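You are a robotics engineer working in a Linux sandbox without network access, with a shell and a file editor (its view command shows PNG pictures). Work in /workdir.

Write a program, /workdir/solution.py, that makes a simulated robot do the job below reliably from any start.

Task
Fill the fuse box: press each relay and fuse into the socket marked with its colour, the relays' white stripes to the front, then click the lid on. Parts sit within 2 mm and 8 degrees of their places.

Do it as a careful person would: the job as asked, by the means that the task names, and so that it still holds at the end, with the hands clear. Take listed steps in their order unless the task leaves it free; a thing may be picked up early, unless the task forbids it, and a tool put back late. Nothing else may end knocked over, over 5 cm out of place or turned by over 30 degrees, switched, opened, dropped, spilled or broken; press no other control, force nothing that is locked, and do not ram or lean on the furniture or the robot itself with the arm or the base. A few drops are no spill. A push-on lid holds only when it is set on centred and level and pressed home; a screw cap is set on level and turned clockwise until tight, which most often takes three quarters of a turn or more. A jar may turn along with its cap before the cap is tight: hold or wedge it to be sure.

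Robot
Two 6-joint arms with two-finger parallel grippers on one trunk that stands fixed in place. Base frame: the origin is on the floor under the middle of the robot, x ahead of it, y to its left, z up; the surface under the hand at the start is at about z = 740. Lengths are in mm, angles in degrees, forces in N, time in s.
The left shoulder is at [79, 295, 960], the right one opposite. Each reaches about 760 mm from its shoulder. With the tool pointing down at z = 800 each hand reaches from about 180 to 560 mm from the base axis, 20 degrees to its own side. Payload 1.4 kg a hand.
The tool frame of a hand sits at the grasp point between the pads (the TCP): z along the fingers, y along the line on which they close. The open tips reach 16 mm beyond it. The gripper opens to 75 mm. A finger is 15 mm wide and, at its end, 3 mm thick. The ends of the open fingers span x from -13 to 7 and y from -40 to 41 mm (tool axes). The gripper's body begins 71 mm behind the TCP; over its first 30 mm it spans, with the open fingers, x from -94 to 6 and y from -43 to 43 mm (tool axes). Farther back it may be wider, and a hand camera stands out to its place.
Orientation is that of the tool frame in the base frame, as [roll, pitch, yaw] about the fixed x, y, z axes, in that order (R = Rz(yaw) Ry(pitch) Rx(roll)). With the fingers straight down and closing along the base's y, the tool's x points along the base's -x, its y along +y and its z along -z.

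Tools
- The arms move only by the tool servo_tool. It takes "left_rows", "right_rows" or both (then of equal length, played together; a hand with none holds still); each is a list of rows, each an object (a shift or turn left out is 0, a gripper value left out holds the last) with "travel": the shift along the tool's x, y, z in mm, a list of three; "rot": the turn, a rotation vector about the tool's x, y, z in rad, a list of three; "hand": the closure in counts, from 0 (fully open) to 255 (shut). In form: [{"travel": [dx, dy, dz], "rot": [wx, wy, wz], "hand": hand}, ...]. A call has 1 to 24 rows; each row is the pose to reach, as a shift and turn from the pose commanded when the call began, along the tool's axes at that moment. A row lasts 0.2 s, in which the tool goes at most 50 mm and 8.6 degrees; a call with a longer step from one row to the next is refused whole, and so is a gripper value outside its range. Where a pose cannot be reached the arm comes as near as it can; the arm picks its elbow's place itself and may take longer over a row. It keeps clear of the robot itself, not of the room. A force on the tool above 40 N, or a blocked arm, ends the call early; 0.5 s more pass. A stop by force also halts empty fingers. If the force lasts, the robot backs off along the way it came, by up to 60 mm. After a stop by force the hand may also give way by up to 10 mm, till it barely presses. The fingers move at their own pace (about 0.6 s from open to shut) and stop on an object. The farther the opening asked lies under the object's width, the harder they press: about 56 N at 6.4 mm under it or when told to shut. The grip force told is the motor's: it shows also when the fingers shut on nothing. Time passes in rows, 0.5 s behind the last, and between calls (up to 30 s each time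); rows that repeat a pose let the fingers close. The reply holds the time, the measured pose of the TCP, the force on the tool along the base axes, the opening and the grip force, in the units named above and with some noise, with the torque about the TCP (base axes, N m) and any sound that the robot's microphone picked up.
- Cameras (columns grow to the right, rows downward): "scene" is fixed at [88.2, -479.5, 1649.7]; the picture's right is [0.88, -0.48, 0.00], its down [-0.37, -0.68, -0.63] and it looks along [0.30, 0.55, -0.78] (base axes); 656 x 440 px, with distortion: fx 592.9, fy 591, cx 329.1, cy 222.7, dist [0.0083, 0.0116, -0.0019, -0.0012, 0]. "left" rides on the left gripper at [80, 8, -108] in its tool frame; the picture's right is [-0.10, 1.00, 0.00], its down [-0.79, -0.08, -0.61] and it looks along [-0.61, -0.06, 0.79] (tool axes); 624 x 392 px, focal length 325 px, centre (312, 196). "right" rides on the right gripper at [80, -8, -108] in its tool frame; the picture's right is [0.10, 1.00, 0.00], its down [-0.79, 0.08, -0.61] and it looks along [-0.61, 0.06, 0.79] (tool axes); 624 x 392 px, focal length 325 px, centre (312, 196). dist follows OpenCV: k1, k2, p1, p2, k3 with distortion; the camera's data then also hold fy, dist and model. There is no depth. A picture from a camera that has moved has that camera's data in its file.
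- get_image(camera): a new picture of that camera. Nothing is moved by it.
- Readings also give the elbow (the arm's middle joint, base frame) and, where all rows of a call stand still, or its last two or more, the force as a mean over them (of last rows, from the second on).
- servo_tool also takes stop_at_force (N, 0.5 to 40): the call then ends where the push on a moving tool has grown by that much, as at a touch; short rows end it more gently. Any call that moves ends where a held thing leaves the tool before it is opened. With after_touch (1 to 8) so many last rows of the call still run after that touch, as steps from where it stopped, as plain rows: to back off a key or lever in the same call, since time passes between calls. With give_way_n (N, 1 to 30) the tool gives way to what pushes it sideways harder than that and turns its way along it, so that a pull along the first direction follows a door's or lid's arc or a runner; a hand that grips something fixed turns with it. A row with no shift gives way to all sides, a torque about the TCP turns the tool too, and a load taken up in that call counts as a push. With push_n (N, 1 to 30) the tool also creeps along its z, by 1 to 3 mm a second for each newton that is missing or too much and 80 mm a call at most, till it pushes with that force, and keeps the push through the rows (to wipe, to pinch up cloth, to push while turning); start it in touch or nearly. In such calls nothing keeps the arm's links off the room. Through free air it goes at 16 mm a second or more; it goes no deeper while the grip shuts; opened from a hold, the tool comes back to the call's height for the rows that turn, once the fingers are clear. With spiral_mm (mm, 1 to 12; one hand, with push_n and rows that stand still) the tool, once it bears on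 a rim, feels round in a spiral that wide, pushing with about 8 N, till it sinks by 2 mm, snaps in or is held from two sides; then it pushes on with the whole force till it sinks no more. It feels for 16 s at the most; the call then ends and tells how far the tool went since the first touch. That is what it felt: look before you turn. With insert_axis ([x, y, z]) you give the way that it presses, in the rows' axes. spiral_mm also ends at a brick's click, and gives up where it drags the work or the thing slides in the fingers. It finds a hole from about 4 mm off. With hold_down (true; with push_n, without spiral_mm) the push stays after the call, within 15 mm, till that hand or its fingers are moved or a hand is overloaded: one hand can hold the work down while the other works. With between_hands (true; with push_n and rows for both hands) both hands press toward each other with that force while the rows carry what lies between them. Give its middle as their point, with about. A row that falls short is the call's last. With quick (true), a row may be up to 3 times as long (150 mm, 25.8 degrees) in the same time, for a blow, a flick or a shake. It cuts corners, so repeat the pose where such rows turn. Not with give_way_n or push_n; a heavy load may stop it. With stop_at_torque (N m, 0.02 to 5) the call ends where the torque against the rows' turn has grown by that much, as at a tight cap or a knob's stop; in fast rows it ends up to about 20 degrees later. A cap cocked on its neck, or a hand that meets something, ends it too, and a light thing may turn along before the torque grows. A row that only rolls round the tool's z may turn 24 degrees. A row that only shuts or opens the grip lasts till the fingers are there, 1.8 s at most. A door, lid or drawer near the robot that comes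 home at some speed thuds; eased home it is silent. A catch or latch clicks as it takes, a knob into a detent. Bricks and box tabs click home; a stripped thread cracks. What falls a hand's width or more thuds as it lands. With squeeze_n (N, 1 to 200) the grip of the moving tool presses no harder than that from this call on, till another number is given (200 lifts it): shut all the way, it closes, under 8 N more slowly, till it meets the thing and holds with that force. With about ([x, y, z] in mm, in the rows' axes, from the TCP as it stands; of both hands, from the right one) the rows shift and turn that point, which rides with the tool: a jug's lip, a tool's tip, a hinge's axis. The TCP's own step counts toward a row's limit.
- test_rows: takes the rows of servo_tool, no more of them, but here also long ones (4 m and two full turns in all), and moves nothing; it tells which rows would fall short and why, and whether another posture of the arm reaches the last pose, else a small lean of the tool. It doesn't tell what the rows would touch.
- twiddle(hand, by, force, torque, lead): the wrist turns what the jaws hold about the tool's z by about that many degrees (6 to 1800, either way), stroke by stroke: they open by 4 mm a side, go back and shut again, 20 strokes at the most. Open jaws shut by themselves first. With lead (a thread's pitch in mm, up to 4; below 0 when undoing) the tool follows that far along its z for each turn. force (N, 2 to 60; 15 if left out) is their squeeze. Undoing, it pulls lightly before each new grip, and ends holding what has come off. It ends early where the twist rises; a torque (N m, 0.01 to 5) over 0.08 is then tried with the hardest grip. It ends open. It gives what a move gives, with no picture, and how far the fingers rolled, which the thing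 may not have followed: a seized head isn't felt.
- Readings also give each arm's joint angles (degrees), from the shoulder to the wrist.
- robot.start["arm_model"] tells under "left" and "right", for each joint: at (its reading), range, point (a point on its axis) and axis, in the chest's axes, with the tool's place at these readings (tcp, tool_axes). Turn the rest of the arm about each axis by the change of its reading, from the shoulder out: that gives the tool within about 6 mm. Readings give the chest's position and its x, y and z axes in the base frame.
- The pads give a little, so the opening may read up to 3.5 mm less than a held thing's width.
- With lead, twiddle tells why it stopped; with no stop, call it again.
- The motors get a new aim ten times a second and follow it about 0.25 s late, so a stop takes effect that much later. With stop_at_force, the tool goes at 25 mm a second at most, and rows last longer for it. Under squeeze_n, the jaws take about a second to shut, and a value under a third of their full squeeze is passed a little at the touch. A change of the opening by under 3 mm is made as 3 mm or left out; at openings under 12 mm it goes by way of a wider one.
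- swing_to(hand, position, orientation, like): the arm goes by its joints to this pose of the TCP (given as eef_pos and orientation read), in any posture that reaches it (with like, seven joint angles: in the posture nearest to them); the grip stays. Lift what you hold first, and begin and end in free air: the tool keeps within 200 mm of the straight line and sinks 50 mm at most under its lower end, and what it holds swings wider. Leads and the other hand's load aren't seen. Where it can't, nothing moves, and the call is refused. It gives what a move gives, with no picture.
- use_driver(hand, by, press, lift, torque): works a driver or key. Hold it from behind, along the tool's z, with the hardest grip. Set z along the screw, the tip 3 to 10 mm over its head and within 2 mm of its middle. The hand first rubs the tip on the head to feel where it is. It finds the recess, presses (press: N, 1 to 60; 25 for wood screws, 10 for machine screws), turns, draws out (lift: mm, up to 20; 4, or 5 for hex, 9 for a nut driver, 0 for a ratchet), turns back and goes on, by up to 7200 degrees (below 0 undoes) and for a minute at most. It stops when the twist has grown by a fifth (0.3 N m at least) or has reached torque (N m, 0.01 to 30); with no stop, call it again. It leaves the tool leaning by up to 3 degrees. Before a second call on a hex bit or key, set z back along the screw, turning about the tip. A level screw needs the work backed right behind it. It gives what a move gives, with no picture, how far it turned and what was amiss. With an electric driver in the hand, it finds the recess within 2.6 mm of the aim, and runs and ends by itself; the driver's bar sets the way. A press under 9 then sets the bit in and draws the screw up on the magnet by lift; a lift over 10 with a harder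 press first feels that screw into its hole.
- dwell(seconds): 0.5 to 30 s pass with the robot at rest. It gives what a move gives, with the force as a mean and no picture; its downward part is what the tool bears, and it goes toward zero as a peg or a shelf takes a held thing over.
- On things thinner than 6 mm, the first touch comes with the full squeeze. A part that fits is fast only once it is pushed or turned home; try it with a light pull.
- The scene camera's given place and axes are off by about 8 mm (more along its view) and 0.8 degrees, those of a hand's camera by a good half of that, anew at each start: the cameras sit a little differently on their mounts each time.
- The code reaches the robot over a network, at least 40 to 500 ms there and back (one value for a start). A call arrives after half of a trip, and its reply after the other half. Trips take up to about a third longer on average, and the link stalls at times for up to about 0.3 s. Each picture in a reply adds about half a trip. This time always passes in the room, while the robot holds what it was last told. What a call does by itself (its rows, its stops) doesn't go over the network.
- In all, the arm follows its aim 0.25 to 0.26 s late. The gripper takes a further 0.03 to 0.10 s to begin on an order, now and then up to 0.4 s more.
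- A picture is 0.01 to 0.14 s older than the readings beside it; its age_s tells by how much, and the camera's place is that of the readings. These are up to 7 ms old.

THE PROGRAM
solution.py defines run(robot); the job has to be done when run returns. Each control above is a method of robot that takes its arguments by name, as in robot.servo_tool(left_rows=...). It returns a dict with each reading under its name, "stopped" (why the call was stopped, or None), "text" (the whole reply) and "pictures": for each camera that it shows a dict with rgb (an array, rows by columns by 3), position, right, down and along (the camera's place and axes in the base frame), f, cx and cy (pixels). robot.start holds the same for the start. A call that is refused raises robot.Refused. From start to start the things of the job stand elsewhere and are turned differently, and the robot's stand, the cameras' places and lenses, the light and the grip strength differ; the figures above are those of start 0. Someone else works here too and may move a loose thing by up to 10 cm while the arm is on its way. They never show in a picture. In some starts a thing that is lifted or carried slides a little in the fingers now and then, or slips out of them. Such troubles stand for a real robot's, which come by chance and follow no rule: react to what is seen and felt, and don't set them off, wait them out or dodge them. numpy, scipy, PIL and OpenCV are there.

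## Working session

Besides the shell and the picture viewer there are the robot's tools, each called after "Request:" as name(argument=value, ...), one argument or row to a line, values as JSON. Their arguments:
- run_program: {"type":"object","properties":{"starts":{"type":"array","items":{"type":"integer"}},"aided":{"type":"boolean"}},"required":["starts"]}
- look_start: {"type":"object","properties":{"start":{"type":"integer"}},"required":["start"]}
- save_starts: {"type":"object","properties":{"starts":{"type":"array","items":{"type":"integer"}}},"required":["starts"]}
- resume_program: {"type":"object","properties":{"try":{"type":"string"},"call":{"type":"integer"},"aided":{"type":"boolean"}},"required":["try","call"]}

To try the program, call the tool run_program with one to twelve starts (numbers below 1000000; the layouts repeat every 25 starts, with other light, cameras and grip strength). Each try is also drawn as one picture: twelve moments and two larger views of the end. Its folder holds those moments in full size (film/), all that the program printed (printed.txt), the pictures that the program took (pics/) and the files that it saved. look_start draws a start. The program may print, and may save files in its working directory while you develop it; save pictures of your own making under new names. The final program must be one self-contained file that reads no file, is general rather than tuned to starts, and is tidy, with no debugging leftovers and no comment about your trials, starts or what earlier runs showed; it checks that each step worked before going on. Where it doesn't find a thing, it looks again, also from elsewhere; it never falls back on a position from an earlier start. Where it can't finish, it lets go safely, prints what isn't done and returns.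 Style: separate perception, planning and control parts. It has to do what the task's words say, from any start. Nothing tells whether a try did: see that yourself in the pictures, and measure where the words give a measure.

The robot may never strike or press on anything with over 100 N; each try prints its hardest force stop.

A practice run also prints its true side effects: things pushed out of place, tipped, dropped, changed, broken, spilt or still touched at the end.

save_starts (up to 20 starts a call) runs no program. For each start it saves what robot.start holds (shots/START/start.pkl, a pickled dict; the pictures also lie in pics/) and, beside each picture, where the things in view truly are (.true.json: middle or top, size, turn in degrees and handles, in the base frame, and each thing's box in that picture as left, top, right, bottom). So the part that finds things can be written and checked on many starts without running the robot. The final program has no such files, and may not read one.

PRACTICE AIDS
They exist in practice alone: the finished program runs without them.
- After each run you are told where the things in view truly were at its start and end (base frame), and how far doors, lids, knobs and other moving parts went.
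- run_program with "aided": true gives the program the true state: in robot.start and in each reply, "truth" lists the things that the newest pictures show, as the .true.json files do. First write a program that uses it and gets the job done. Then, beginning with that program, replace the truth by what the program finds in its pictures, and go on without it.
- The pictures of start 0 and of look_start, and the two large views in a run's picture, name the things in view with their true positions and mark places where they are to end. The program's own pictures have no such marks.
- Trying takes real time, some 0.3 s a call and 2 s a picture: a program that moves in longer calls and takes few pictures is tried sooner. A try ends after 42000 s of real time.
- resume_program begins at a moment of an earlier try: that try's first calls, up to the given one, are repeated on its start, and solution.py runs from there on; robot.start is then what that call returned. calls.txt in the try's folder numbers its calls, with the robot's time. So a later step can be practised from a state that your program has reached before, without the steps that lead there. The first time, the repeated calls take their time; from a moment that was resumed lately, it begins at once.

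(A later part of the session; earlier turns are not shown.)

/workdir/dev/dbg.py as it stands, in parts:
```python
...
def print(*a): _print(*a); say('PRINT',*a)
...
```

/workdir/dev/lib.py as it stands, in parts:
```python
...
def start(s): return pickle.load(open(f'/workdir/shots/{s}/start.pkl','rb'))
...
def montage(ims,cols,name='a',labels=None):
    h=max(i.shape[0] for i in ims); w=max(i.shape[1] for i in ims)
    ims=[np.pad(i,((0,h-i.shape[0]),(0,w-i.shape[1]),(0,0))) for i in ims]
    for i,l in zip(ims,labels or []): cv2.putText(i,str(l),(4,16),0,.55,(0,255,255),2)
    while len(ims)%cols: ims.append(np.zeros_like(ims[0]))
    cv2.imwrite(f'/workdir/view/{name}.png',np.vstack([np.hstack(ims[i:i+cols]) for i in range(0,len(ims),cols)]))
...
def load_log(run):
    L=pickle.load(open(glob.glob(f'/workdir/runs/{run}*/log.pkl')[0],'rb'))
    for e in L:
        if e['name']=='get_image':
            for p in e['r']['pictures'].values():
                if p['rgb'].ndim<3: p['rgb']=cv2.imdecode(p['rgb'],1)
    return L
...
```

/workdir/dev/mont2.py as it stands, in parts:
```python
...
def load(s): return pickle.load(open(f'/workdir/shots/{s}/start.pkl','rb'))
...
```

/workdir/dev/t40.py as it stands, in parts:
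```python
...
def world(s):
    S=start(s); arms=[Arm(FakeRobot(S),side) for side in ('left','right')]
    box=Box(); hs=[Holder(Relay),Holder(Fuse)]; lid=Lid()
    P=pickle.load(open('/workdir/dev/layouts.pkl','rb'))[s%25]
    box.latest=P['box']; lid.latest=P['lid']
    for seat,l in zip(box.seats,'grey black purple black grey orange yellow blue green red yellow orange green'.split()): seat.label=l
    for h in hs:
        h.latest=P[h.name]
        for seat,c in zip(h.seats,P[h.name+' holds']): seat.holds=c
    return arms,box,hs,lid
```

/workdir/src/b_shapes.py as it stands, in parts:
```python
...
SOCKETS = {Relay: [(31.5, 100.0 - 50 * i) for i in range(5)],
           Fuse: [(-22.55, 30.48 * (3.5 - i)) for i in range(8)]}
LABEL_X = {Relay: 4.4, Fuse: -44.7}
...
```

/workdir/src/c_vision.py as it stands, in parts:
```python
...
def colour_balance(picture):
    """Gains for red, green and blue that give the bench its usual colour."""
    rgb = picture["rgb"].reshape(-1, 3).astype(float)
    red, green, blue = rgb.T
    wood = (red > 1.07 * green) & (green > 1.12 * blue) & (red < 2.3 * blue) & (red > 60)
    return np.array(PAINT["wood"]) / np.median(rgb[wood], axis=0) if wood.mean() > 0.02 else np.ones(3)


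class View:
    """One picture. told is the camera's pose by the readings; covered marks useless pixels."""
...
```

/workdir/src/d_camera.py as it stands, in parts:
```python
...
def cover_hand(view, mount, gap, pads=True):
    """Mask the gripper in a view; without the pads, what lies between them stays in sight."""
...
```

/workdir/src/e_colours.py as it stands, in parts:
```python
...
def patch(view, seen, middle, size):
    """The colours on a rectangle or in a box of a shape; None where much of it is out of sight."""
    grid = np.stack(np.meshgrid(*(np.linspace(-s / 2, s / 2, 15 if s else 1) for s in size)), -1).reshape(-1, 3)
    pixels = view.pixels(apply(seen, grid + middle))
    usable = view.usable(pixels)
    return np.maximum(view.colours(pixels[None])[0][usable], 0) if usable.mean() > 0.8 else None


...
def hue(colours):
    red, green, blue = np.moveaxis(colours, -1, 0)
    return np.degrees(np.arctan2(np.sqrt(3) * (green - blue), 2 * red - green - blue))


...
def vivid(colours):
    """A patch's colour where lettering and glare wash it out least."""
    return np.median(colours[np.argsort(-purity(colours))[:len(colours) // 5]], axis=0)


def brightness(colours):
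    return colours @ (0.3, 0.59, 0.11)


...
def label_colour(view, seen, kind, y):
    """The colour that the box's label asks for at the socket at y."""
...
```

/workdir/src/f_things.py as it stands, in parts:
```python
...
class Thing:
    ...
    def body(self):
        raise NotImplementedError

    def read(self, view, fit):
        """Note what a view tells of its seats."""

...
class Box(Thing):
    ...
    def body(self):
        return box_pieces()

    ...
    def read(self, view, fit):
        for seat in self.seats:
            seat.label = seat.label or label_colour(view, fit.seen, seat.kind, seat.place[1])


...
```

Request:
run_program(
  starts=[9,10,3,5,6,8,13,16],
  aided=true,
)

```text
start 9: the program ran to its end; ended at 609 s after 324 calls; force stops 0; side effects: none; picture: runs/020_start9/film.png
truly, at the start (base frame, mm): grey relay middle [330.0, 175.0, 767.0], turned -69.0 degrees; black relay middle [351.0, 121.0, 767.0], turned -69.0 degrees; purple relay middle [374.0, 223.0, 767.0], turned -69.0 degrees; black relay middle [395.0, 168.0, 767.0], turned -69.0 degrees; grey relay middle [309.0, 229.0, 767.0], turned -69.0 degrees; orange fuse middle [609.0, -209.0, 765.0], turned -81.0 degrees; yellow fuse middle [552.0, -219.0, 765.0], turned -81.0 degrees; blue fuse middle [632.0, -346.0, 765.0], turned -81.0 degrees; green fuse middle [567.0, -310.0, 765.0], turned -81.0 degrees; red fuse middle [624.0, -300.0, 765.0], turned -81.0 degrees; yellow fuse middle [559.0, -264.0, 765.0], turned -81.0 degrees; orange fuse middle [617.0, -255.0, 765.0], turned -81.0 degrees; green fuse middle [574.0, -355.0, 765.0], turned -81.0 degrees; fuse box lid middle [578.0, 358.0, 773.0], turned -64.0 degrees; relay holder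 middle [357.0, 185.0, 750.0], turned -69.0 degrees; scrap tray middle [405.0, -770.0, 754.0], turned -90.0 degrees
truly, at the end (base frame, mm): grey relay middle [552.0, -80.0, 784.0], turned -89.0 degrees; black relay middle [552.0, -30.0, 784.0], turned -90.0 degrees; purple relay middle [552.0, 20.0, 783.0], turned -91.0 degrees; black relay middle [552.0, 70.0, 783.0], turned -91.0 degrees; grey relay middle [552.0, 120.0, 784.0], turned -91.0 degrees; orange fuse middle [498.0, 127.0, 781.0], turned -90.0 degrees; yellow fuse middle [498.0, 96.0, 782.0], turned -90.0 degrees; blue fuse middle [498.0, 66.0, 781.0], turned -90.0 degrees; green fuse middle [498.0, 35.0, 781.0], turned -90.0 degrees; red fuse middle [498.0, 5.0, 781.0], turned -90.0 degrees; yellow fuse middle [498.0, -26.0, 781.0], turned -90.0 degrees; orange fuse middle [498.0, -56.0, 781.0], turned -90.0 degrees; green fuse middle [498.0, -87.0, 781.0], turned -90.0 degrees; fuse box lid middle [520.0, 20.0, 801.0], turned -90.0 degrees; relay holder middle [357.0, 186.0, 750.0], turned -69.0 degrees; fuse holder middle [592.0, -282.0, 750.0], turned -81.0 degrees

start 10: the program ran to its end; ended at 735 s after 409 calls; force stops 0; side effects: none; picture: runs/020_start10/film.png
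truly, at the start (base frame, mm): grey relay middle [319.0, 270.0, 767.0], turned -61.0 degrees; black relay middle [348.0, 219.0, 767.0], turned -61.0 degrees; purple relay middle [356.0, 324.0, 767.0], turned -61.0 degrees; black relay middle [384.0, 273.0, 767.0], turned -61.0 degrees; grey relay middle [291.0, 321.0, 767.0], turned -61.0 degrees; orange fuse middle [369.0, -134.0, 765.0], turned -85.0 degrees; yellow fuse middle [311.0, -139.0, 765.0], turned -85.0 degrees; blue fuse middle [381.0, -272.0, 765.0], turned -85.0 degrees; green fuse middle [319.0, -231.0, 765.0], turned -85.0 degrees; red fuse middle [377.0, -226.0, 765.0], turned -85.0 degrees; yellow fuse middle [315.0, -185.0, 765.0], turned -85.0 degrees; orange fuse middle [373.0, -180.0, 765.0], turned -85.0 degrees; green fuse middle [323.0, -277.0, 765.0], turned -85.0 degrees; fuse box lid middle [630.0, 350.0, 773.0], turned -75.0 degrees; fuse holder middle [346.0, -205.0, 750.0], turned -85.0 degrees; relay holder middle [345.0, 284.0, 750.0], turned -61.0 degrees
truly, at the end (base frame, mm): grey relay middle [552.0, -80.0, 783.0], turned -90.0 degrees; black relay middle [552.0, 70.0, 784.0], turned -90.0 degrees; purple relay middle [552.0, 20.0, 784.0], turned -90.0 degrees; black relay middle [552.0, -30.0, 784.0], turned -90.0 degrees; grey relay middle [552.0, 120.0, 784.0], turned -91.0 degrees; orange fuse middle [498.0, 127.0, 781.0], turned -90.0 degrees; yellow fuse middle [498.0, 96.0, 781.0], turned -90.0 degrees; blue fuse middle [498.0, 66.0, 781.0], turned -90.0 degrees; green fuse middle [498.0, 35.0, 781.0], turned -90.0 degrees; red fuse middle [498.0, 5.0, 781.0], turned -90.0 degrees; yellow fuse middle [498.0, -26.0, 781.0], turned -90.0 degrees; orange fuse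 middle [498.0, -56.0, 781.0], turned -90.0 degrees; green fuse middle [498.0, -87.0, 781.0], turned -90.0 degrees; fuse box lid middle [520.0, 20.0, 801.0], turned -90.0 degrees; fuse holder middle [346.0, -205.0, 750.0], turned -85.0 degrees

start 3: the program ran to its end; ended at 783 s after 390 calls; force stops 0; side effects: none; picture: runs/020_start3/film.png
truly, at the start (base frame, mm): grey relay middle [326.0, 277.0, 767.0], turned -69.0 degrees; black relay middle [346.0, 223.0, 767.0], turned -69.0 degrees; purple relay middle [369.0, 325.0, 767.0], turned -69.0 degrees; black relay middle [390.0, 271.0, 767.0], turned -69.0 degrees; grey relay middle [305.0, 331.0, 767.0], turned -69.0 degrees; orange fuse middle [364.0, -85.0, 765.0], turned -68.0 degrees; yellow fuse middle [310.0, -107.0, 765.0], turned -68.0 degrees; blue fuse middle [416.0, -214.0, 765.0], turned -68.0 degrees; green fuse middle [345.0, -192.0, 765.0], turned -68.0 degrees; red fuse middle [398.0, -171.0, 765.0], turned -68.0 degrees; yellow fuse middle [327.0, -150.0, 765.0], turned -68.0 degrees; orange fuse middle [381.0, -128.0, 765.0], turned -68.0 degrees; green fuse middle [362.0, -235.0, 765.0], turned -68.0 degrees; fuse box lid middle [561.0, 395.0, 773.0], turned -69.0 degrees; fuse holder middle [363.0, -160.0, 750.0], turned -68.0 degrees; relay holder middle [353.0, 287.0, 750.0], turned -69.0 degrees
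truly, at the end (base frame, mm): grey relay middle [552.0, -30.0, 784.0], turned -90.0 degrees; black relay middle [552.0, 20.0, 783.0], turned -91.0 degrees; purple relay middle [552.0, 70.0, 783.0], turned -91.0 degrees; black relay middle [552.0, 120.0, 784.0], turned -91.0 degrees; grey relay middle [552.0, 170.0, 783.0], turned -90.0 degrees; orange fuse middle [498.0, 177.0, 781.0], turned -90.0 degrees; yellow fuse middle [498.0, 146.0, 781.0], turned -90.0 degrees; blue fuse middle [498.0, 116.0, 781.0], turned -90.0 degrees; green fuse middle [498.0, -37.0, 781.0], turned -90.0 degrees; red fuse middle [498.0, 55.0, 781.0], turned -90.0 degrees; yellow fuse middle [498.0, 24.0, 781.0], turned -90.0 degrees; orange fuse middle [498.0, -6.0, 781.0], turned -90.0 degrees; green fuse middle [498.0, 85.0, 781.0], turned -90.0 degrees; fuse box lid middle [520.0, 70.0, 801.0], turned -90.0 degrees; relay holder middle [353.0, 287.0, 750.0], turned -69.0 degrees; fuse holder middle [364.0, -163.0, 750.0], turned -69.0 degrees

start 5: the program ran to its end; ended at 636 s after 374 calls; force stops 0; side effects: none; picture: runs/020_start5/film.png
truly, at the start (base frame, mm): grey relay middle [354.0, 277.0, 767.0], turned -70.0 degrees; black relay middle [374.0, 222.0, 767.0], turned -70.0 degrees; purple relay middle [398.0, 324.0, 767.0], turned -70.0 degrees; black relay middle [418.0, 270.0, 767.0], turned -70.0 degrees; grey relay middle [334.0, 331.0, 767.0], turned -70.0 degrees; orange fuse middle [400.0, -200.0, 765.0], turned -113.0 degrees; yellow fuse middle [347.0, -178.0, 765.0], turned -113.0 degrees; blue fuse middle [347.0, -328.0, 765.0], turned -113.0 degrees; green fuse middle [311.0, -263.0, 765.0], turned -113.0 degrees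; red fuse middle [365.0, -285.0, 765.0], turned -113.0 degrees; yellow fuse middle [329.0, -220.0, 765.0], turned -113.0 degrees; orange fuse middle [383.0, -243.0, 765.0], turned -113.0 degrees; green fuse middle [294.0, -305.0, 765.0], turned -113.0 degrees; fuse box lid middle [596.0, 365.0, 773.0], turned -93.0 degrees; fuse holder middle [347.0, -253.0, 750.0], turned -113.0 degrees; relay holder middle [381.0, 287.0, 750.0], turned -70.0 degrees
truly, at the end (base frame, mm): grey relay middle [552.0, 120.0, 784.0], turned -91.0 degrees; black relay middle [552.0, -30.0, 784.0], turned -90.0 degrees; purple relay middle [552.0, 20.0, 784.0], turned -90.0 degrees; black relay middle [552.0, 70.0, 784.0], turned -90.0 degrees; grey relay middle [552.0, -80.0, 783.0], turned -90.0 degrees; orange fuse middle [498.0, -56.0, 781.0], turned -90.0 degrees; yellow fuse middle [498.0, 96.0, 781.0], turned -90.0 degrees; blue fuse middle [498.0, 66.0, 781.0], turned -90.0 degrees; green fuse middle [498.0, -87.0, 782.0], turned -90.0 degrees; red fuse middle [498.0, 5.0, 781.0], turned -90.0 degrees; yellow fuse middle [498.0, -26.0, 781.0], turned -90.0 degrees; orange fuse middle [498.0, 127.0, 781.0], turned -90.0 degrees; green fuse middle [498.0, 35.0, 781.0], turned -90.0 degrees; fuse box lid middle [520.0, 20.0, 801.0], turned -90.0 degrees; relay holder middle [381.0, 287.0, 750.0], turned -70.0 degrees; fuse holder middle [347.0, -254.0, 750.0], turned -112.0 degrees
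Setback: the fuse holder has moved

start 6: the program ran to its end; ended at 639 s after 371 calls; force stops 0; side effects: none; picture: runs/020_start6/film.png
truly, at the start (base frame, mm): grey relay middle [354.0, 200.0, 767.0], turned -101.0 degrees; black relay middle [343.0, 143.0, 767.0], turned -101.0 degrees; purple relay middle [416.0, 218.0, 767.0], turned -101.0 degrees; black relay middle [406.0, 161.0, 767.0], turned -101.0 degrees; grey relay middle [365.0, 257.0, 767.0], turned -101.0 degrees; orange fuse middle [384.0, -145.0, 765.0], turned -100.0 degrees; yellow fuse middle [327.0, -135.0, 765.0], turned -100.0 degrees; blue fuse middle [360.0, -281.0, 765.0], turned -100.0 degrees; green fuse middle [311.0, -226.0, 765.0], turned -100.0 degrees; red fuse middle [368.0, -236.0, 765.0], turned -100.0 degrees; yellow fuse middle [319.0, -181.0, 765.0], turned -100.0 degrees; orange fuse middle [376.0, -191.0, 765.0], turned -100.0 degrees; green fuse middle [303.0, -271.0, 765.0], turned -100.0 degrees; fuse box lid middle [616.0, 349.0, 773.0], turned -94.0 degrees; relay holder middle [382.0, 195.0, 750.0], turned -101.0 degrees; fuse holder middle [343.0, -208.0, 750.0], turned -100.0 degrees
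truly, at the end (base frame, mm): grey relay middle [552.0, 120.0, 784.0], turned -90.0 degrees; black relay middle [552.0, -30.0, 784.0], turned -90.0 degrees; purple relay middle [552.0, 20.0, 784.0], turned -91.0 degrees; black relay middle [552.0, 70.0, 784.0], turned -90.0 degrees; grey relay middle [552.0, -80.0, 784.0], turned -90.0 degrees; orange fuse middle [498.0, 127.0, 781.0], turned -90.0 degrees; yellow fuse middle [498.0, -26.0, 781.0], turned -90.0 degrees; blue fuse middle [498.0, 66.0, 781.0], turned -90.0 degrees; green fuse middle [498.0, 35.0, 781.0], turned -90.0 degrees; red fuse middle [498.0, 5.0, 781.0], turned -90.0 degrees; yellow fuse middle [498.0, 96.0, 781.0], turned -90.0 degrees; orange fuse middle [498.0, -56.0, 781.0], turned -90.0 degrees; green fuse middle [498.0, -87.0, 781.0], turned -90.0 degrees; fuse box lid middle [520.0, 20.0, 801.0], turned -90.0 degrees; fuse holder middle [343.0, -208.0, 750.0], turned -100.0 degrees; relay holder middle [382.0, 195.0, 750.0], turned -101.0 degrees

start 8: the program ran to its end; ended at 487 s after 299 calls; force stops 0; side effects: none; picture: runs/020_start8/film.png
truly, at the start (base frame, mm): grey relay middle [356.0, 262.0, 767.0], turned -80.0 degrees; black relay middle [365.0, 205.0, 767.0], turned -80.0 degrees; purple relay middle [408.0, 300.0, 767.0], turned -80.0 degrees; black relay middle [418.0, 243.0, 767.0], turned -80.0 degrees; grey relay middle [346.0, 319.0, 767.0], turned -80.0 degrees; orange fuse middle [480.0, -227.0, 765.0], turned -86.0 degrees; yellow fuse middle [422.0, -232.0, 765.0], turned -86.0 degrees; blue fuse middle [490.0, -365.0, 765.0], turned -86.0 degrees; green fuse middle [429.0, -324.0, 765.0], turned -86.0 degrees;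 red fuse middle [487.0, -319.0, 765.0], turned -86.0 degrees; yellow fuse middle [425.0, -278.0, 765.0], turned -86.0 degrees; orange fuse middle [483.0, -273.0, 765.0], turned -86.0 degrees; green fuse middle [432.0, -369.0, 765.0], turned -86.0 degrees; fuse box lid middle [578.0, 323.0, 773.0], turned -84.0 degrees; relay holder middle [384.0, 267.0, 750.0], turned -80.0 degrees; fuse holder middle [456.0, -298.0, 750.0], turned -86.0 degrees
truly, at the end (base frame, mm): grey relay middle [552.0, 70.0, 784.0], turned -90.0 degrees; black relay middle [552.0, 20.0, 784.0], turned -91.0 degrees; purple relay middle [552.0, -30.0, 783.0], turned -91.0 degrees; black relay middle [552.0, -80.0, 784.0], turned -90.0 degrees; grey relay middle [552.0, -130.0, 784.0], turned -90.0 degrees; orange fuse middle [498.0, -106.0, 781.0], turned -90.0 degrees; yellow fuse middle [498.0, 46.0, 781.0], turned -90.0 degrees; blue fuse middle [498.0, 16.0, 781.0], turned -90.0 degrees; green fuse middle [498.0, -15.0, 781.0], turned -90.0 degrees; red fuse middle [498.0, -45.0, 781.0], turned -90.0 degrees; yellow fuse middle [498.0, 77.0, 781.0], turned -90.0 degrees; orange fuse middle [483.0, -273.0, 765.0], turned -86.0 degrees; green fuse middle [498.0, -137.0, 781.0], turned -90.0 degrees; fuse box lid middle [578.0, 323.0, 773.0], turned -84.0 degrees; relay holder middle [384.0, 267.0, 750.0], turned -80.0 degrees; fuse holder middle [456.0, -298.0, 750.0], turned -86.0 degrees
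Setback: no part can be brought to the open sockets
Setback: no part can be brought to the open sockets
Setback: no part can be brought to the open sockets
Setback: no part can be brought to the open sockets
Setback: no part can be brought to the open sockets
Setback: no part can be brought to the open sockets
Setback: no part can be brought to the open sockets
Setback: no part can be brought to the open sockets
Setback: no part can be brought to the open sockets
Setback: no part can be brought to the open sockets
Setback: no part can be brought to the open sockets
Setback: no part can be brought to the open sockets
Setback: no part can be brought to the open sockets
Setback: no part can be brought to the open sockets
Setback: no part can be brought to the open sockets
Setback: no part can be brought to the open sockets
Setback: no part can be brought to the open sockets
Setback: no part can be brought to the open sockets
Setback: no part can be brought to the open sockets
Setback: no part can be brought to the open sockets

start 13: the program ran to its end; ended at 599 s after 332 calls; force stops 0; side effects: none; picture: runs/020_start13/film.png
truly, at the start (base frame, mm): grey relay middle [444.0, 302.0, 767.0], turned -97.0 degrees; black relay middle [436.0, 244.0, 767.0], turned -97.0 degrees; purple relay middle [505.0, 323.0, 767.0], turned -97.0 degrees; black relay middle [498.0, 266.0, 767.0], turned -97.0 degrees; grey relay middle [451.0, 360.0, 767.0], turned -97.0 degrees; orange fuse middle [396.0, -174.0, 765.0], turned -64.0 degrees; yellow fuse middle [344.0, -199.0, 765.0], turned -64.0 degrees; blue fuse middle [456.0, -299.0, 765.0], turned -64.0 degrees; green fuse middle [384.0, -282.0, 765.0], turned -64.0 degrees; red fuse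 middle [436.0, -257.0, 765.0], turned -64.0 degrees; yellow fuse middle [364.0, -241.0, 765.0], turned -64.0 degrees; orange fuse middle [416.0, -216.0, 765.0], turned -64.0 degrees; green fuse middle [403.0, -324.0, 765.0], turned -64.0 degrees; fuse box lid middle [627.0, 311.0, 773.0], turned -96.0 degrees; relay holder middle [473.0, 298.0, 750.0], turned -97.0 degrees; fuse holder middle [400.0, -249.0, 750.0], turned -64.0 degrees
truly, at the end (base frame, mm): grey relay middle [552.0, 120.0, 783.0], turned -91.0 degrees; black relay middle [552.0, -30.0, 784.0], turned -90.0 degrees; purple relay middle [552.0, 20.0, 784.0], turned -90.0 degrees; black relay middle [552.0, 70.0, 783.0], turned -90.0 degrees; grey relay middle [552.0, -80.0, 784.0], turned -89.0 degrees; orange fuse middle [498.0, 127.0, 781.0], turned -90.0 degrees; yellow fuse middle [498.0, -26.0, 781.0], turned -90.0 degrees; blue fuse middle [498.0, 66.0, 781.0], turned -90.0 degrees; green fuse middle [498.0, 35.0, 781.0], turned -90.0 degrees; red fuse middle [498.0, 5.0, 781.0], turned -90.0 degrees; yellow fuse middle [498.0, 96.0, 781.0], turned -90.0 degrees; orange fuse middle [498.0, -56.0, 781.0], turned -90.0 degrees; green fuse middle [498.0, -87.0, 781.0], turned -90.0 degrees; fuse box lid middle [520.0, 20.0, 801.0], turned -90.0 degrees; fuse holder middle [400.0, -249.0, 750.0], turned -64.0 degrees; relay holder middle [473.0, 298.0, 750.0], turned -97.0 degrees

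start 16: the program ran to its end; ended at 554 s after 323 calls; force stops 0; side effects: none; picture: runs/020_start16/film.png
truly, at the start (base frame, mm): grey relay middle [388.0, 271.0, 767.0], turned -112.0 degrees; black relay middle [366.0, 217.0, 767.0], turned -112.0 degrees; purple relay middle [452.0, 276.0, 767.0], turned -112.0 degrees; black relay middle [431.0, 222.0, 767.0], turned -112.0 degrees; grey relay middle [410.0, 325.0, 767.0], turned -112.0 degrees; orange fuse middle [602.0, -167.0, 765.0], turned -72.0 degrees; yellow fuse middle [546.0, -185.0, 765.0], turned -72.0 degrees; blue fuse middle [643.0, -299.0, 765.0], turned -72.0 degrees; green fuse middle [574.0, -273.0, 765.0], turned -72.0 degrees; red fuse middle [629.0, -255.0, 765.0], turned -72.0 degrees; yellow fuse middle [560.0, -229.0, 765.0], turned -72.0 degrees; orange fuse middle [615.0, -211.0, 765.0], turned -72.0 degrees; green fuse middle [588.0, -316.0, 765.0], turned -72.0 degrees; fuse box lid middle [617.0, 359.0, 773.0], turned 71.0 degrees; relay holder middle [415.0, 260.0, 750.0], turned -112.0 degrees; scrap tray middle [405.0, -770.0, 754.0], turned -90.0 degrees
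truly, at the end (base frame, mm): grey relay middle [552.0, -80.0, 784.0], turned -90.0 degrees; black relay middle [552.0, 70.0, 783.0], turned -90.0 degrees; purple relay middle [552.0, 20.0, 783.0], turned -91.0 degrees; black relay middle [552.0, -30.0, 784.0], turned -90.0 degrees; grey relay middle [552.0, 120.0, 783.0], turned -90.0 degrees; orange fuse middle [498.0, 127.0, 781.0], turned -90.0 degrees; yellow fuse middle [498.0, 96.0, 781.0], turned -90.0 degrees; blue fuse middle [498.0, 66.0, 781.0], turned -90.0 degrees; green fuse middle [498.0, 35.0, 781.0], turned -90.0 degrees; red fuse middle [498.0, 5.0, 781.0], turned -90.0 degrees; yellow fuse middle [498.0, -26.0, 781.0], turned -90.0 degrees; orange fuse middle [498.0, -56.0, 781.0], turned -90.0 degrees; green fuse middle [498.0, -87.0, 781.0], turned -90.0 degrees; fuse box lid middle [520.0, 20.0, 801.0], turned 90.0 degrees; relay holder middle [415.0, 260.0, 750.0], turned -112.0 degrees; fuse holder middle [595.0, -242.0, 750.0], turned -73.0 degrees
Setback: the fuse box has moved
```

```bash
cd /workdir && cat > dev/dig.py <<'E'
import sys,re,glob
for d in sorted(sum((glob.glob(f'/workdir/runs/{a}*') for a in sys.argv[1:]),[])):
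    print('=====',d); n=0; tries=[]; k=0; prev=None
    for l in open(d+'/trace.txt'):
        l=l.rstrip(); body=re.sub(r'^\[\d+ \d+s\] *','',l)
        nums=lambda: [float(x) for x in re.findall(r'-?\d+\.?\d*(?:e-?\d+)?',body)]
        show=False
        if body.startswith('CARRY'):
            if k: tries.append(k)
            k=0; last=l
        elif body.startswith('ENTRY'): k+=1
        elif body.startswith('inbox'): show='None' in body
        elif body.startswith('held'):
            v=nums(); show=abs(v[2])>3 or abs(v[4])>4.5 or abs(v[0])>3.5 or v[6]<0.6
        elif body.startswith('see'): show='NONE' in body or float(body.split('sup ')[1][:4])<0.7
        elif body.startswith('seat'): 
            w=body.split(); r=float(w[-2]); show= w[-1]!='True' and not (6<r<10.5 and body.split('(')[1].split(')')[0]!=w[-4])
        elif body.startswith('pressed'): show='True' not in body
        elif body.startswith('REPLY'): show=body!="REPLY ['heard: snap']"
        elif body.startswith('took'): v=nums(); show='None' in body or max(map(abs,v[:3]))>2.6
        elif body.startswith('mount'): show=False
        elif body.startswith('FOUND'): show=not any(x in body for x in ("['grey', 'black', 'purple', 'black', 'grey', 'orange', 'yellow', 'blue', 'green', 'red', 'yellow', 'orange', 'green']","['grey', 'grey', 'black', 'purple', 'black']","['yellow', 'yellow', 'green', 'green', 'orange', 'orange', 'red', 'blue']","lid []"))
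        else: show=True
        if show and body!=prev: print(l[:230]); prev=body
    print('entries',tries+[k])
E
python3 dev/dig.py 020
```

```text
===== /workdir/runs/020_start10
[13 28s]   see fuse holder right NONE
[33 66s] REPLY ["left hand out of reach, approached as far as the arm can: row 3 (row 3: the arm can't take that pose from this posture; short by 12.0 mm and 0.0 degrees)"]
[34 66s]   seat relay place 3 from the left (purple) grey rise 5.9 False
[41 81s]   took [ 1.05 -1.45  4.68 -0.25 -0.4  -0.27] gap 27.4
[51 97s]   seat relay place 5 from the left (grey) grey rise 7.7 False
[62 111s]   held [ 2.82  0.25 -0.54  0.58 -5.28  0.24] sup 0.95 107
[140 249s]   took [-1.6   0.07  2.82  0.47 -0.09  0.16] gap 27.4
[166 295s]   held [ 2.05 -0.23 -1.49 -0.12 -6.77  0.06] sup 0.79 52
[289 518s]   held [ 2.08 -0.41 -1.2  -0.44 -5.34 -0.85] sup 0.76 56
[292 523s]   held [ 1.3  -0.47  3.78 -0.33 -2.2  -0.72] sup 0.76 52
[409 735s] END cpu 55 pictures 135
entries [1, 1, 2, 1, 1, 1, 1, 3, 1, 1, 1, 1, 1, 3, 1, 2, 1, 2]
===== /workdir/runs/020_start13
[332 599s] END cpu 95 pictures 107
entries [1, 1, 1, 1, 1, 1, 1, 1, 1, 1, 1, 1, 1, 1, 1, 1]
===== /workdir/runs/020_start16
[36 69s] PRINT Setback: the fuse box has moved
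[315 535s]   see fuse box left [513.27  21.98 780.68  -0.     0.     0.98] sup 0.66 922 sag [0.94 3.18]
[323 554s] END cpu 50 pictures 104
entries [1, 1, 1, 1, 1, 1, 1, 1, 1, 1, 1, 1, 1, 1, 1]
===== /workdir/runs/020_start3
[3 6s] FOUND fuse box [None, 'black', 'purple', 'black', 'grey', None, None, None, None, 'red', 'yellow', 'orange', 'green']
[217 440s] REPLY ['right hand out of reach, approached as far as the arm can: row 17 (row 17: the arm is stretched; short by 4.0 mm and 2.0 degrees)']
[237 482s] REPLY ['right hand out of reach, approached as far as the arm can: row 17 (row 17: the arm is stretched; short by 4.0 mm and 3.0 degrees)']
[247 503s] REPLY ['right hand out of reach, approached as far as the arm can: row 17 (row 17: the arm is stretched; short by 3.0 mm and 3.0 degrees)']
[253 514s] REPLY ['right hand out of reach, approached as far as the arm can: row 3 (row 3: the arm is stretched; short by 12.0 mm and 0.0 degrees)']
[390 783s] END cpu 59 pictures 126
entries [1, 1, 1, 1, 1, 1, 1, 1, 1, 1, 7, 1, 1, 1, 1, 1, 1]
===== /workdir/runs/020_start5
[171 287s] PRINT Setback: the fuse holder has moved
[374 636s] END cpu 50 pictures 119
entries [1, 1, 1, 1, 1, 1, 1, 1, 2, 1, 1, 1, 2, 1, 1, 1, 1]
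===== /workdir/runs/020_start6
[259 442s]   seat fuse place 7 from the left (orange) green rise 6.0 False
[371 639s] END cpu 50 pictures 120
entries [1, 1, 1, 1, 1, 1, 1, 1, 1, 1, 1, 1, 1, 1, 1, 3, 2]
===== /workdir/runs/020_start8
[2 3s]   see fuse box left NONE
[4 6s] FOUND fuse box ['grey', 'black', 'purple', 'black', 'grey', 'yellow', 'yellow', 'blue', 'green', 'red', 'yellow', 'orange', 'green']
[297 482s] PRINT Setback: no part can be brought to the open sockets
[299 487s] END cpu 29 pictures 96
entries [1, 1, 1, 1, 1, 1, 1, 1, 2, 1, 2, 2, 1, 1]
===== /workdir/runs/020_start9
[272 506s]   held [ 0.48 -0.11  1.2   0.17 -5.06 -0.46] sup 0.86 69
[324 609s] END cpu 39 pictures 104
entries [1, 1, 1, 1, 1, 1, 1, 1, 1, 1, 1, 1, 1, 1, 2]
```

```bash
cd /workdir && cat > dev/t43.py <<'E'
exec(open('/workdir/dev/lib.py').read())
ims=[]
for run,n in (('020_start8',2),('020_start8',4),('020_start3',3),('020_start10',13)):
    for e in load_log(run):
        if e['name']=='get_image' and e['n']==n:
            side=list(e['r']['pictures'])[0]; ims.append(e['r']['pictures'][side]['rgb'][:,:,::-1].copy())
montage(ims,2)
E
python3 dev/t43.py; grep -B8 -A3 "has moved" runs/020_start16/trace.txt | cut -c1-200;  grep -B6 -A3 "has moved" runs/020_start5/trace.txt | cut -c1-200; awk '/^\[20[0-9] /,/^\[262 /' runs/020_start3/trace.txt | grep -v "held\|see" | cut -c1-200; awk '/^\[2[0-9] /,/^\[62 /' runs/020_start10/trace.txt | cut -c1-200
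```

```text
[28 55s]   held [0.82 0.36 0.22 0.07 0.09 0.3 ] sup 0.91 102
[28 55s]   inbox [32.72 -0.17  8.63 -0.49  3.91  0.13] F [ 7.3 -4.7  3.2] lead [-3.13 -0.22 -2.38]
[28 55s] ENTRY relay left [2 0] [-7.   2.6] [ 1.22 -0.17  8.63 -0.49  3.91  0.13]
[31 58s]   see fuse box left [513.48  19.42 781.11  -0.     0.     0.81] sup 0.94 493 sag [0.96 3.03]
[31 58s]   seat relay place 3 from the left (purple) grey rise 8.4 False
[31 58s] CARRY right grey from fuse box (31.5, 0.0) to relay place 5 from the left (grey) lean 36 room 46
[34 67s]   see fuse box right [541.37   9.41 782.26  -0.     0.     1.13] sup 0.87 269 sag [-5.44 -1.9 ]
[36 69s]   see fuse box right [526.84   5.52 777.23   0.    -0.     0.84] sup 0.92 644 sag [-3.79  0.85]
[36 69s] PRINT Setback: the fuse box has moved
[36 69s] CARRY right grey from fuse box (31.5, 0.0) to relay place 5 from the left (grey) lean 32 room 36
[38 71s]   see fuse box right [527.52   5.13 778.37   0.    -0.     0.85] sup 0.88 366 sag [-3.87  0.88]
[40 73s]   see fuse box right [525.86   6.41 777.39   0.    -0.     0.85] sup 0.92 697 sag [-3.79  0.94]
[164 277s] REPLY ['heard: snap']
[165 279s]   pressed True [(158, 2.2), (160, 1.2), (162, 5.1), (164, 18.6), (165, 0.8)]
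[168 282s]   see fuse box left [503.72  14.8  779.73  -0.     0.    -4.61] sup 0.88 979 sag [-0.07  2.48]
[168 282s]   seat fuse place 1 from the left (orange) orange rise 0.0 True
[168 282s] CARRY left yellow from fuse holder (-29, 23) to fuse place 2 from the left (yellow) lean 32 room 37
[171 287s]   see fuse holder left [ 333.81 -258.43  771.26   -0.      0.    -26.3 ] sup 0.89 449 sag [0.6  2.16]
[171 287s] PRINT Setback: the fuse holder has moved
[171 287s] CARRY right yellow from fuse holder (-29, 23) to fuse place 6 from the left (yellow) lean 24 room 35
[174 298s]   see fuse holder right [ 350.51 -244.48  757.81   -0.      0.    -22.93] sup 0.97 444 sag [ 3.31 -1.55]
[176 299s]   see fuse holder right [ 350.17 -244.43  757.5     0.     -0.    -22.89] sup 0.94 495 sag [ 3.33 -1.47]
[200 405s] REPLY ['heard: snap']
[201 406s]   pressed True [(194, 2.9), (196, 2.1), (198, 2.9), (200, 23.6), (201, 0.9)]
[204 410s]   seat fuse place 2 from the left (yellow) yellow rise 0.0 True
[204 410s] CARRY right blue from fuse holder (29, -69) to fuse place 3 from the left (blue) lean 36 room 30
[210 422s]   took [ 0.12  0.71 -0.44  0.33 -0.2   0.02] gap 7.9
[217 440s] REPLY ['right hand out of reach, approached as far as the arm can: row 17 (row 17: the arm is stretched; short by 4.0 mm and 2.0 degrees)']
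[218 440s]   inbox [-25.48  43.29  12.79  -0.08  -1.26   0.16] F [-4.1 -2.   8.4] lead [0. 0. 0.]
[218 440s] ENTRY fuse right [2 0] [-7.   -5.61] [-2.93 -2.43 12.79 -0.08 -1.26  0.16]
[222 450s] REPLY ['right hand out of reach, approached as far as the arm can: row 17 (row 17: the arm is stretched; short by 4.0 mm and 2.0 degrees)']
[223 450s]   inbox [-24.27  45.04  12.07   0.01  -1.71   0.45] F [-4.4 -1.3 11.5] lead [0. 0. 0.]
[223 450s] ENTRY fuse right [2 0] [-5.24 -4.16] [-1.72 -0.68 12.07  0.01 -1.71  0.45]
[228 461s]   inbox [-23.34  41.12  11.78  -1.28  -1.27   0.21] F [-7.  -5.2  8.2] lead [ 1.19  1.97 -4.28]
[228 461s] ENTRY fuse right [3.5 0. ] [-4.21 -3.75] [-0.79 -4.6  11.78 -1.28 -1.27  0.21]
[233 472s]   inbox [-24.59  46.36  11.82  -0.48  -1.53  -0.19] F [-4.1 -3.1  2.9] lead [-2.12 -1.86 -4.57]
[233 472s] ENTRY fuse right [0.5 0. ] [-4.   -2.61] [-2.04  0.64 11.82 -0.48 -1.53 -0.19]
[237 482s] REPLY ['right hand out of reach, approached as far as the arm can: row 17 (row 17: the arm is stretched; short by 4.0 mm and 3.0 degrees)']
[238 482s]   inbox [-24.98  43.84  12.5   -0.39  -0.75   0.09] F [-3.6 -1.8  5.4] lead [0. 0. 0.]
[238 482s] ENTRY fuse right [2 1] [-4.   -2.99] [-2.43 -1.88 12.5  -0.39 -0.75  0.09]
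[243 493s]   inbox [-23.34  46.8   11.77   0.16  -1.02  -0.08] F [-0.1  2.7  4.4] lead [-3.07 -2.44 -5.28]
[243 493s] ENTRY fuse right [ 2 -1] [-4.   -2.61] [-0.79  1.08 11.77  0.16 -1.02 -0.08]
[247 503s] REPLY ['right hand out of reach, approached as far as the arm can: row 17 (row 17: the arm is stretched; short by 3.0 mm and 3.0 degrees)']
[248 503s]   inbox [-21.11  45.66   4.3    0.01  -0.31  -0.17] F [-1.9 -2.2  2.6] lead [0. 0. 0.]
[248 503s] ENTRY fuse right [3.5 0. ] [-4.   -3.26] [ 1.44 -0.06  4.3   0.01 -0.31 -0.17]
[250 509s] REPLY ['heard: snap']
[251 511s]   pressed True [(244, -2.2), (245, 1.1), (247, 2.6), (249, 9.3), (250, 11.4), (251, -4.7)]
[253 514s] REPLY ['right hand out of reach, approached as far as the arm can: row 3 (row 3: the arm is stretched; short by 12.0 mm and 0.0 degrees)']
[254 514s]   seat fuse place 3 from the left (blue) blue rise 0.0 True
[254 514s] CARRY right green from fuse holder (-29, -69) to fuse place 7 from the left (orange) lean 24 room 35
[260 528s]   took [-1.12  0.1  -0.31  0.04  0.36 -0.02] gap 7.9
[267 543s]   inbox [-22.72 -76.27   9.22  -0.23  -2.99  -0.47] F [-1.4 -0.9  1.9] lead [-1.19 -0.73 -0.54]
[267 543s] ENTRY fuse right [2 0] [-7.   -3.36] [-0.17 -0.07  9.22 -0.23 -2.99 -0.47]
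[270 547s]   seat fuse place 7 from the left (orange) green rise 7.7 False
[270 547s] CARRY left green from fuse box (-22.55, -76.2) to fuse place 4 from the left (green) lean 28 room 39
[277 563s]   took [-0.36  0.33  0.3  -0.29  0.   -0.23] gap 7.9
[284 577s]   inbox [-21.22  14.69   6.2   -0.26  -1.31   0.3 ] F [ 2.8 -1.7  3. ] lead [-1.72  0.36  0.19]
[284 577s] ENTRY fuse left [2 0] [-7.    2.25] [ 1.33 -0.55  6.2  -0.26 -1.31  0.3 ]
[285 580s] REPLY ['heard: snap']
[286 582s]   pressed True [(279, 1.5), (281, 1.5), (283, 3.0), (285, 19.1), (286, 0.2)]
[289 586s]   seat fuse place 4 from the left (green) green rise 0.0 True
[289 586s] CARRY right red from fuse holder (29, -23) to fuse place 5 from the left (red) lean 32 room 39
[296 600s]   took [0.19 1.1  1.25 0.02 0.09 0.4 ] gap 7.9
[304 615s]   inbox [-21.42 -15.19   7.81  -0.35  -0.84  -0.39] F [4.  4.3 4.5] lead [-1.85 -1.12 -1.56]
[304 615s] ENTRY fuse right [2 0] [-7.  -4.5] [ 1.13  0.05  7.81 -0.35 -0.84 -0.39]
[305 619s] REPLY ['heard: snap']
[306 620s]   pressed True [(299, 0.7), (301, 2.0), (303, 4.5), (305, 12.1), (306, -2.2)]
[309 624s]   seat fuse place 5 from the left (red) red rise 0.0 True
[309 624s] CARRY right yellow from fuse holder (-29, 23) to fuse place 6 from the left (yellow) lean 24 room 33
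[315 635s]   took [-0.28 -0.94 -0.15  0.06 -0.28 -0.35] gap 7.9
[323 651s]   inbox [-21.78 -45.72   8.45  -0.32  -0.83   0.21] F [4.5 4.  3.9] lead [-1.99 -1.03 -1.19]
[323 651s] ENTRY fuse right [2 0] [-7.   -3.85] [ 0.77  0.    8.45 -0.32 -0.83  0.21]
[326 657s] REPLY ['heard: snap']
[327 659s]   pressed True [(320, 2.3), (322, 3.9), (324, 18.8), (325, 23.3), (326, 24.4), (327, -0.2)]
[330 663s]   seat fuse place 6 from the left (yellow) yellow rise 0.0 True
[330 663s] CARRY right orange from fuse holder (29, 23) to fuse place 7 from the left (orange) lean 24 room 40
[336 673s]   took [-0.07  0.65  0.57  0.21  0.25  0.09] gap 7.9
[343 687s]   inbox [-21.91 -76.2    7.62  -0.72  -0.68  -0.21] F [4.6 3.6 3.7] lead [-1.16 -0.7  -0.95]
[343 687s] ENTRY fuse right [2 0] [-7.   -3.32] [ 0.64 -0.    7.62 -0.72 -0.68 -0.21]
[344 690s] REPLY ['heard: snap']
[345 692s]   pressed True [(338, 2.1), (340, 1.1), (342, 3.7), (344, 14.3), (345, 1.5)]
[348 696s]   seat fuse place 7 from the left (orange) orange rise 0.0 True
[348 696s] CARRY right green from fuse holder (-29, -23) to fuse place 8 from the left (green) lean 20 room 38
[354 706s]   took [ 1.12 -0.4   0.66 -0.23 -0.16 -0.17] gap 7.9
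[361 720s]   inbox [ -22.16 -106.68    8.17   -1.09   -0.     -0.41] F [5.3 3.2 5. ] lead [-1.33 -1.07 -1.02]
[361 720s] ENTRY fuse right [2 0] [-7.   -2.82] [ 0.39  0.    8.17 -1.09 -0.   -0.41]
[363 725s] REPLY ['heard: snap']
[364 727s]   pressed True [(358, 1.1), (360, 5.0), (362, 21.6), (363, 21.5), (364, 0.8)]
[367 731s]   seat fuse place 8 from the left (green) green rise 0.0 True
[369 734s] FOUND lid []
[375 744s]   took [-0.51  0.59  0.42  0.15  0.05 -0.44] gap 67.6
[383 767s]   inbox [-0.75 -0.72 37.82 -0.03 -0.44  0.06] F [-3.6  1.8 -1.1] lead [ 0.61  0.24 -1.54]
[385 772s] REPLY ['heard: snap']
[386 774s]   pressed True [(380, -1.2), (382, -1.1), (384, 13.0), (385, 19.9), (386, -5.1)]
[390 783s] END cpu 59 pictures 126
[21 43s]   see relay holder left [340.72 273.94 761.27   0.     0.    25.83] sup 0.95 606 sag [-2.07  1.2 ]
[23 46s]   took [-1.72 -0.22 -1.15 -0.26  0.05 -0.38] gap 27.0
[27 54s]   held [ 1.76 -0.19 -0.25 -0.12 -0.06  0.09] sup 0.91 101
[27 54s]   see fuse box left [512.73  12.62 781.38   0.     0.    -3.61] sup 1.00 860 sag [-1.47  2.12]
[29 57s]   held [ 0.52  0.19  0.19  0.1  -3.57  0.16] sup 0.92 107
[29 57s]   see fuse box left [512.17  10.59 781.42   0.     0.    -3.  ] sup 1.00 1018 sag [-2.07  1.84]
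[31 63s]   held [ 1.02 -0.06  0.11 -0.06  0.02  0.07] sup 0.93 103
[31 63s]   inbox [32.3  -0.11  5.37  0.47  2.68  0.17] F [-3.3  1.2 -3.2] lead [-5.29  1.86 -0.73]
[31 63s] ENTRY relay left [2 0] [-7.    2.66] [ 0.8  -0.11  5.37  0.47  2.68  0.17]
[33 66s] REPLY ["left hand out of reach, approached as far as the arm can: row 3 (row 3: the arm can't take that pose from this posture; short by 12.0 mm and 0.0 degrees)"]
[34 66s]   see fuse box left [517.01  12.08 782.99  -0.    -0.    -3.42] sup 0.97 1009 sag [-1.39  2.17]
[34 66s]   seat relay place 3 from the left (purple) grey rise 5.9 False
[34 66s] CARRY right grey from fuse box (31.5, 0.0) to relay place 5 from the left (grey) lean 36 room 47
[37 75s]   see fuse box right [520.33  25.86 783.43   0.     0.     1.91] sup 0.92 336 sag [0.11 0.45]
[39 77s]   see fuse box right [515.06  24.05 780.88  -0.    -0.     1.42] sup 0.94 854 sag [0.95 1.54]
[41 81s]   took [ 1.05 -1.45  4.68 -0.25 -0.4  -0.27] gap 27.4
[44 85s]   held [ 0.94  0.18  0.3   0.88  2.42 -0.02] sup 0.96 98
[44 85s]   see fuse box right [511.8   25.17 779.99  -0.     0.     1.57] sup 1.00 566 sag [1.15 1.68]
[46 88s]   held [-1.06  0.17  0.66  0.81  2.6  -0.05] sup 0.95 97
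[46 88s]   see fuse box right [512.62  25.59 780.29  -0.     0.     1.  ] sup 0.99 748 sag [1.4  1.44]
[48 93s]   held [0.93 0.12 0.24 0.53 2.32 0.05] sup 0.87 89
[48 93s]   inbox [  33.16 -100.26    7.76   -0.75   -0.15    0.41] F [2.1 2.1 4.5] lead [-1.01 -0.18 -1.41]
[48 93s] ENTRY relay right [2 0] [-7.   -2.06] [ 1.66 -0.26  7.76 -0.75 -0.15  0.41]
[51 97s]   see fuse box right [511.97  26.16 780.69   0.    -0.     1.5 ] sup 0.95 474 sag [1.23 1.65]
[51 97s]   seat relay place 5 from the left (grey) grey rise 7.7 False
[51 97s] CARRY right grey from fuse box (31.5, -100.0) to relay place 5 from the left (grey) lean 24 room 40
[53 100s]   see fuse box right [513.53  22.1  779.67   0.     0.     1.73] sup 1.00 467 sag [0.72 1.66]
[55 102s]   see fuse box right [512.01  23.62 779.43  -0.     0.     1.73] sup 0.99 708 sag [0.9  1.79]
[57 105s]   took [ 0.42 -0.88  1.19 -0.16 -0.2  -0.01] gap 27.4
[60 109s]   held [ 0.34  0.09  0.48  0.66 -0.19 -0.33] sup 0.99 108
[60 109s]   see fuse box right [512.21  23.29 780.44   0.     0.     1.78] sup 1.00 588 sag [0.82 1.83]
[62 111s]   held [ 2.82  0.25 -0.54  0.58 -5.28  0.24] sup 0.95 107
```

View /workdir/view/a.png

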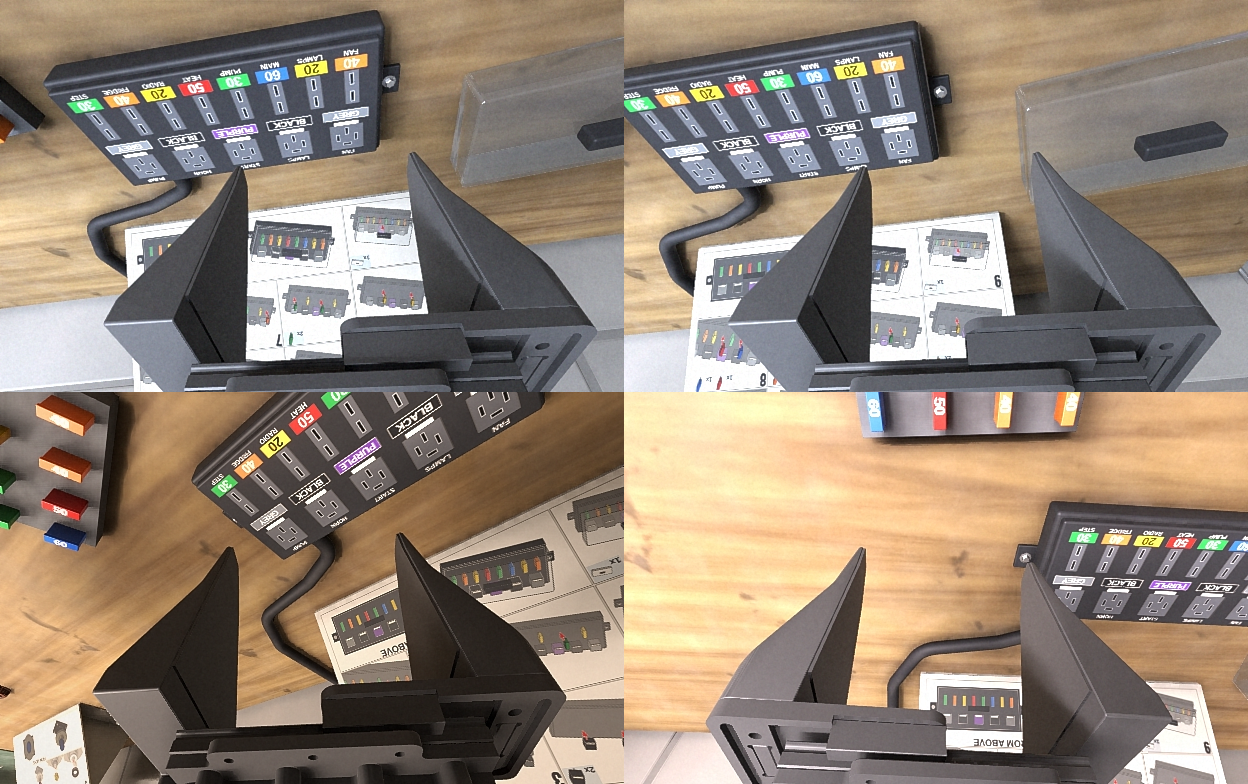

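```bash
cd /workdir && cat > dev/t44.py <<'E'
exec(open('/workdir/dev/lib.py').read())
from multiprocessing import Pool
def job(run):
    try: L=load_log(run+'')
    except Exception as e: return []
    s=int(run.split('start')[1]); S=start(s); bal={k:colour_balance(S['pictures'][k]) for k in ('left','right')}; out=[]
    for e in L:
        if e['name']!='get_image': continue
        for m in e.get('marks',[]):
            if m['what']=='sight' and m['name']=='fuse box' and m['seen'] is not None and (e['n']<16 or e['n']%5==0):
                side=list(e['r']['pictures'])[0]; v=View(e['r']['pictures'][side],bal[side]); cover_hand(v,m['mount'],m['gap'])
                if e['n']>=16 and any(h for h,_ in m['seats'][5:]): continue
                for i,(x,y) in enumerate(SOCKETS[Fuse]):
                    a=patch(v,m['seen'],(LABEL_X[Fuse],y,0),(5,20,0)); b=patch(v,m['seen'],(LABEL_X[Fuse],y,0),(5,10,0))
                    if a is not None and b is not None: out.append((run,e['n'],side,i,np.linalg.norm(m['seen'][:3,3]),a,b,label_colour(v,m['seen'],Fuse,y),e['n']<16 and m['gap']>70))
    return out
runs=[os.path.basename(d) for d in sorted(glob.glob('/workdir/runs/0[12]*')) if os.path.exists(d+'/log.pkl') and int(os.path.basename(d)[:3])>=16]
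def ll(run):
    L=pickle.load(open(f'/workdir/runs/{run}/log.pkl','rb'))
    for e in L:
        if e['name']=='get_image':
            for p in e['r']['pictures'].values():
                if p['rgb'].ndim<3: p['rgb']=cv2.imdecode(p['rgb'],1)
    return L
load_log=ll
with Pool(8) as p: R=sum(p.map(job,runs),[])
pickle.dump(R,open('/tmp/labels.pkl','wb')); print(len(R))
E
nproc; python3 dev/t44.py; sed -i 's#glob.glob(f./workdir/runs/{run}\*/log.pkl.)\[0\]#(glob.glob(f"/workdir/runs/{run}/log.pkl") or glob.glob(f"/workdir/runs/{run}*/log.pkl"))[0]#' dev/lib.py; grep -n "log.pkl" dev/lib.py
cat > dev/t45.py <<'E'
exec(open('/workdir/dev/lib.py').read())
R=pickle.load(open('/tmp/labels.pkl','rb')); LAB='orange yellow blue green red yellow orange green'.split()
print('wrong',[(r[0],r[1],r[2],r[3],r[7]) for r in R if r[8] and r[7]!=LAB[r[3]]], sum(r[8] for r in R))
im=np.full((700,1300,3),255,np.uint8)
for r in R:
    if LAB[r[3]] not in('orange','yellow','red') or not r[8]: continue
    a,b=r[5],r[6]; h=hue(vivid(a)); ref=brightness(vivid(a))
    f1=100*(brightness(b).mean()/brightness(a).mean()-1); f2=100*(np.percentile(brightness(b),15)/ref-1)
    c={'orange':(0,110,255),'yellow':(0,170,170),'red':(0,0,200)}[LAB[r[3]]]
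    cv2.circle(im,(int(100+h*8),int(350-f1*12)),3,c,1); cv2.circle(im,(int(750+h*8),int(250-f2*6)),3,c,1)
for h in range(0,70,10):
    for x0 in (100,750): cv2.putText(im,str(h),(x0+h*8,690),0,.4,(0,0,0))
for f in range(-20,30,10): cv2.putText(im,str(f),(10,350-f*12),0,.4,(0,0,0))
for f in range(-70,40,10): cv2.putText(im,str(f),(660,250-f*6),0,.4,(0,0,0))
cv2.imwrite('/workdir/view/a.png',im)
E
python3 dev/t45.py
```

```text
2
1036
38:    L=pickle.load(open((glob.glob(f"/workdir/runs/{run}/log.pkl") or glob.glob(f"/workdir/runs/{run}*/log.pkl"))[0],'rb'))
wrong [('017_start10', 6, 'right', 6, 'yellow'), ('017_start8', 4, 'left', 0, 'yellow'), ('020_start10', 6, 'right', 6, 'yellow'), ('020_start8', 4, 'left', 0, 'yellow')] 642
```

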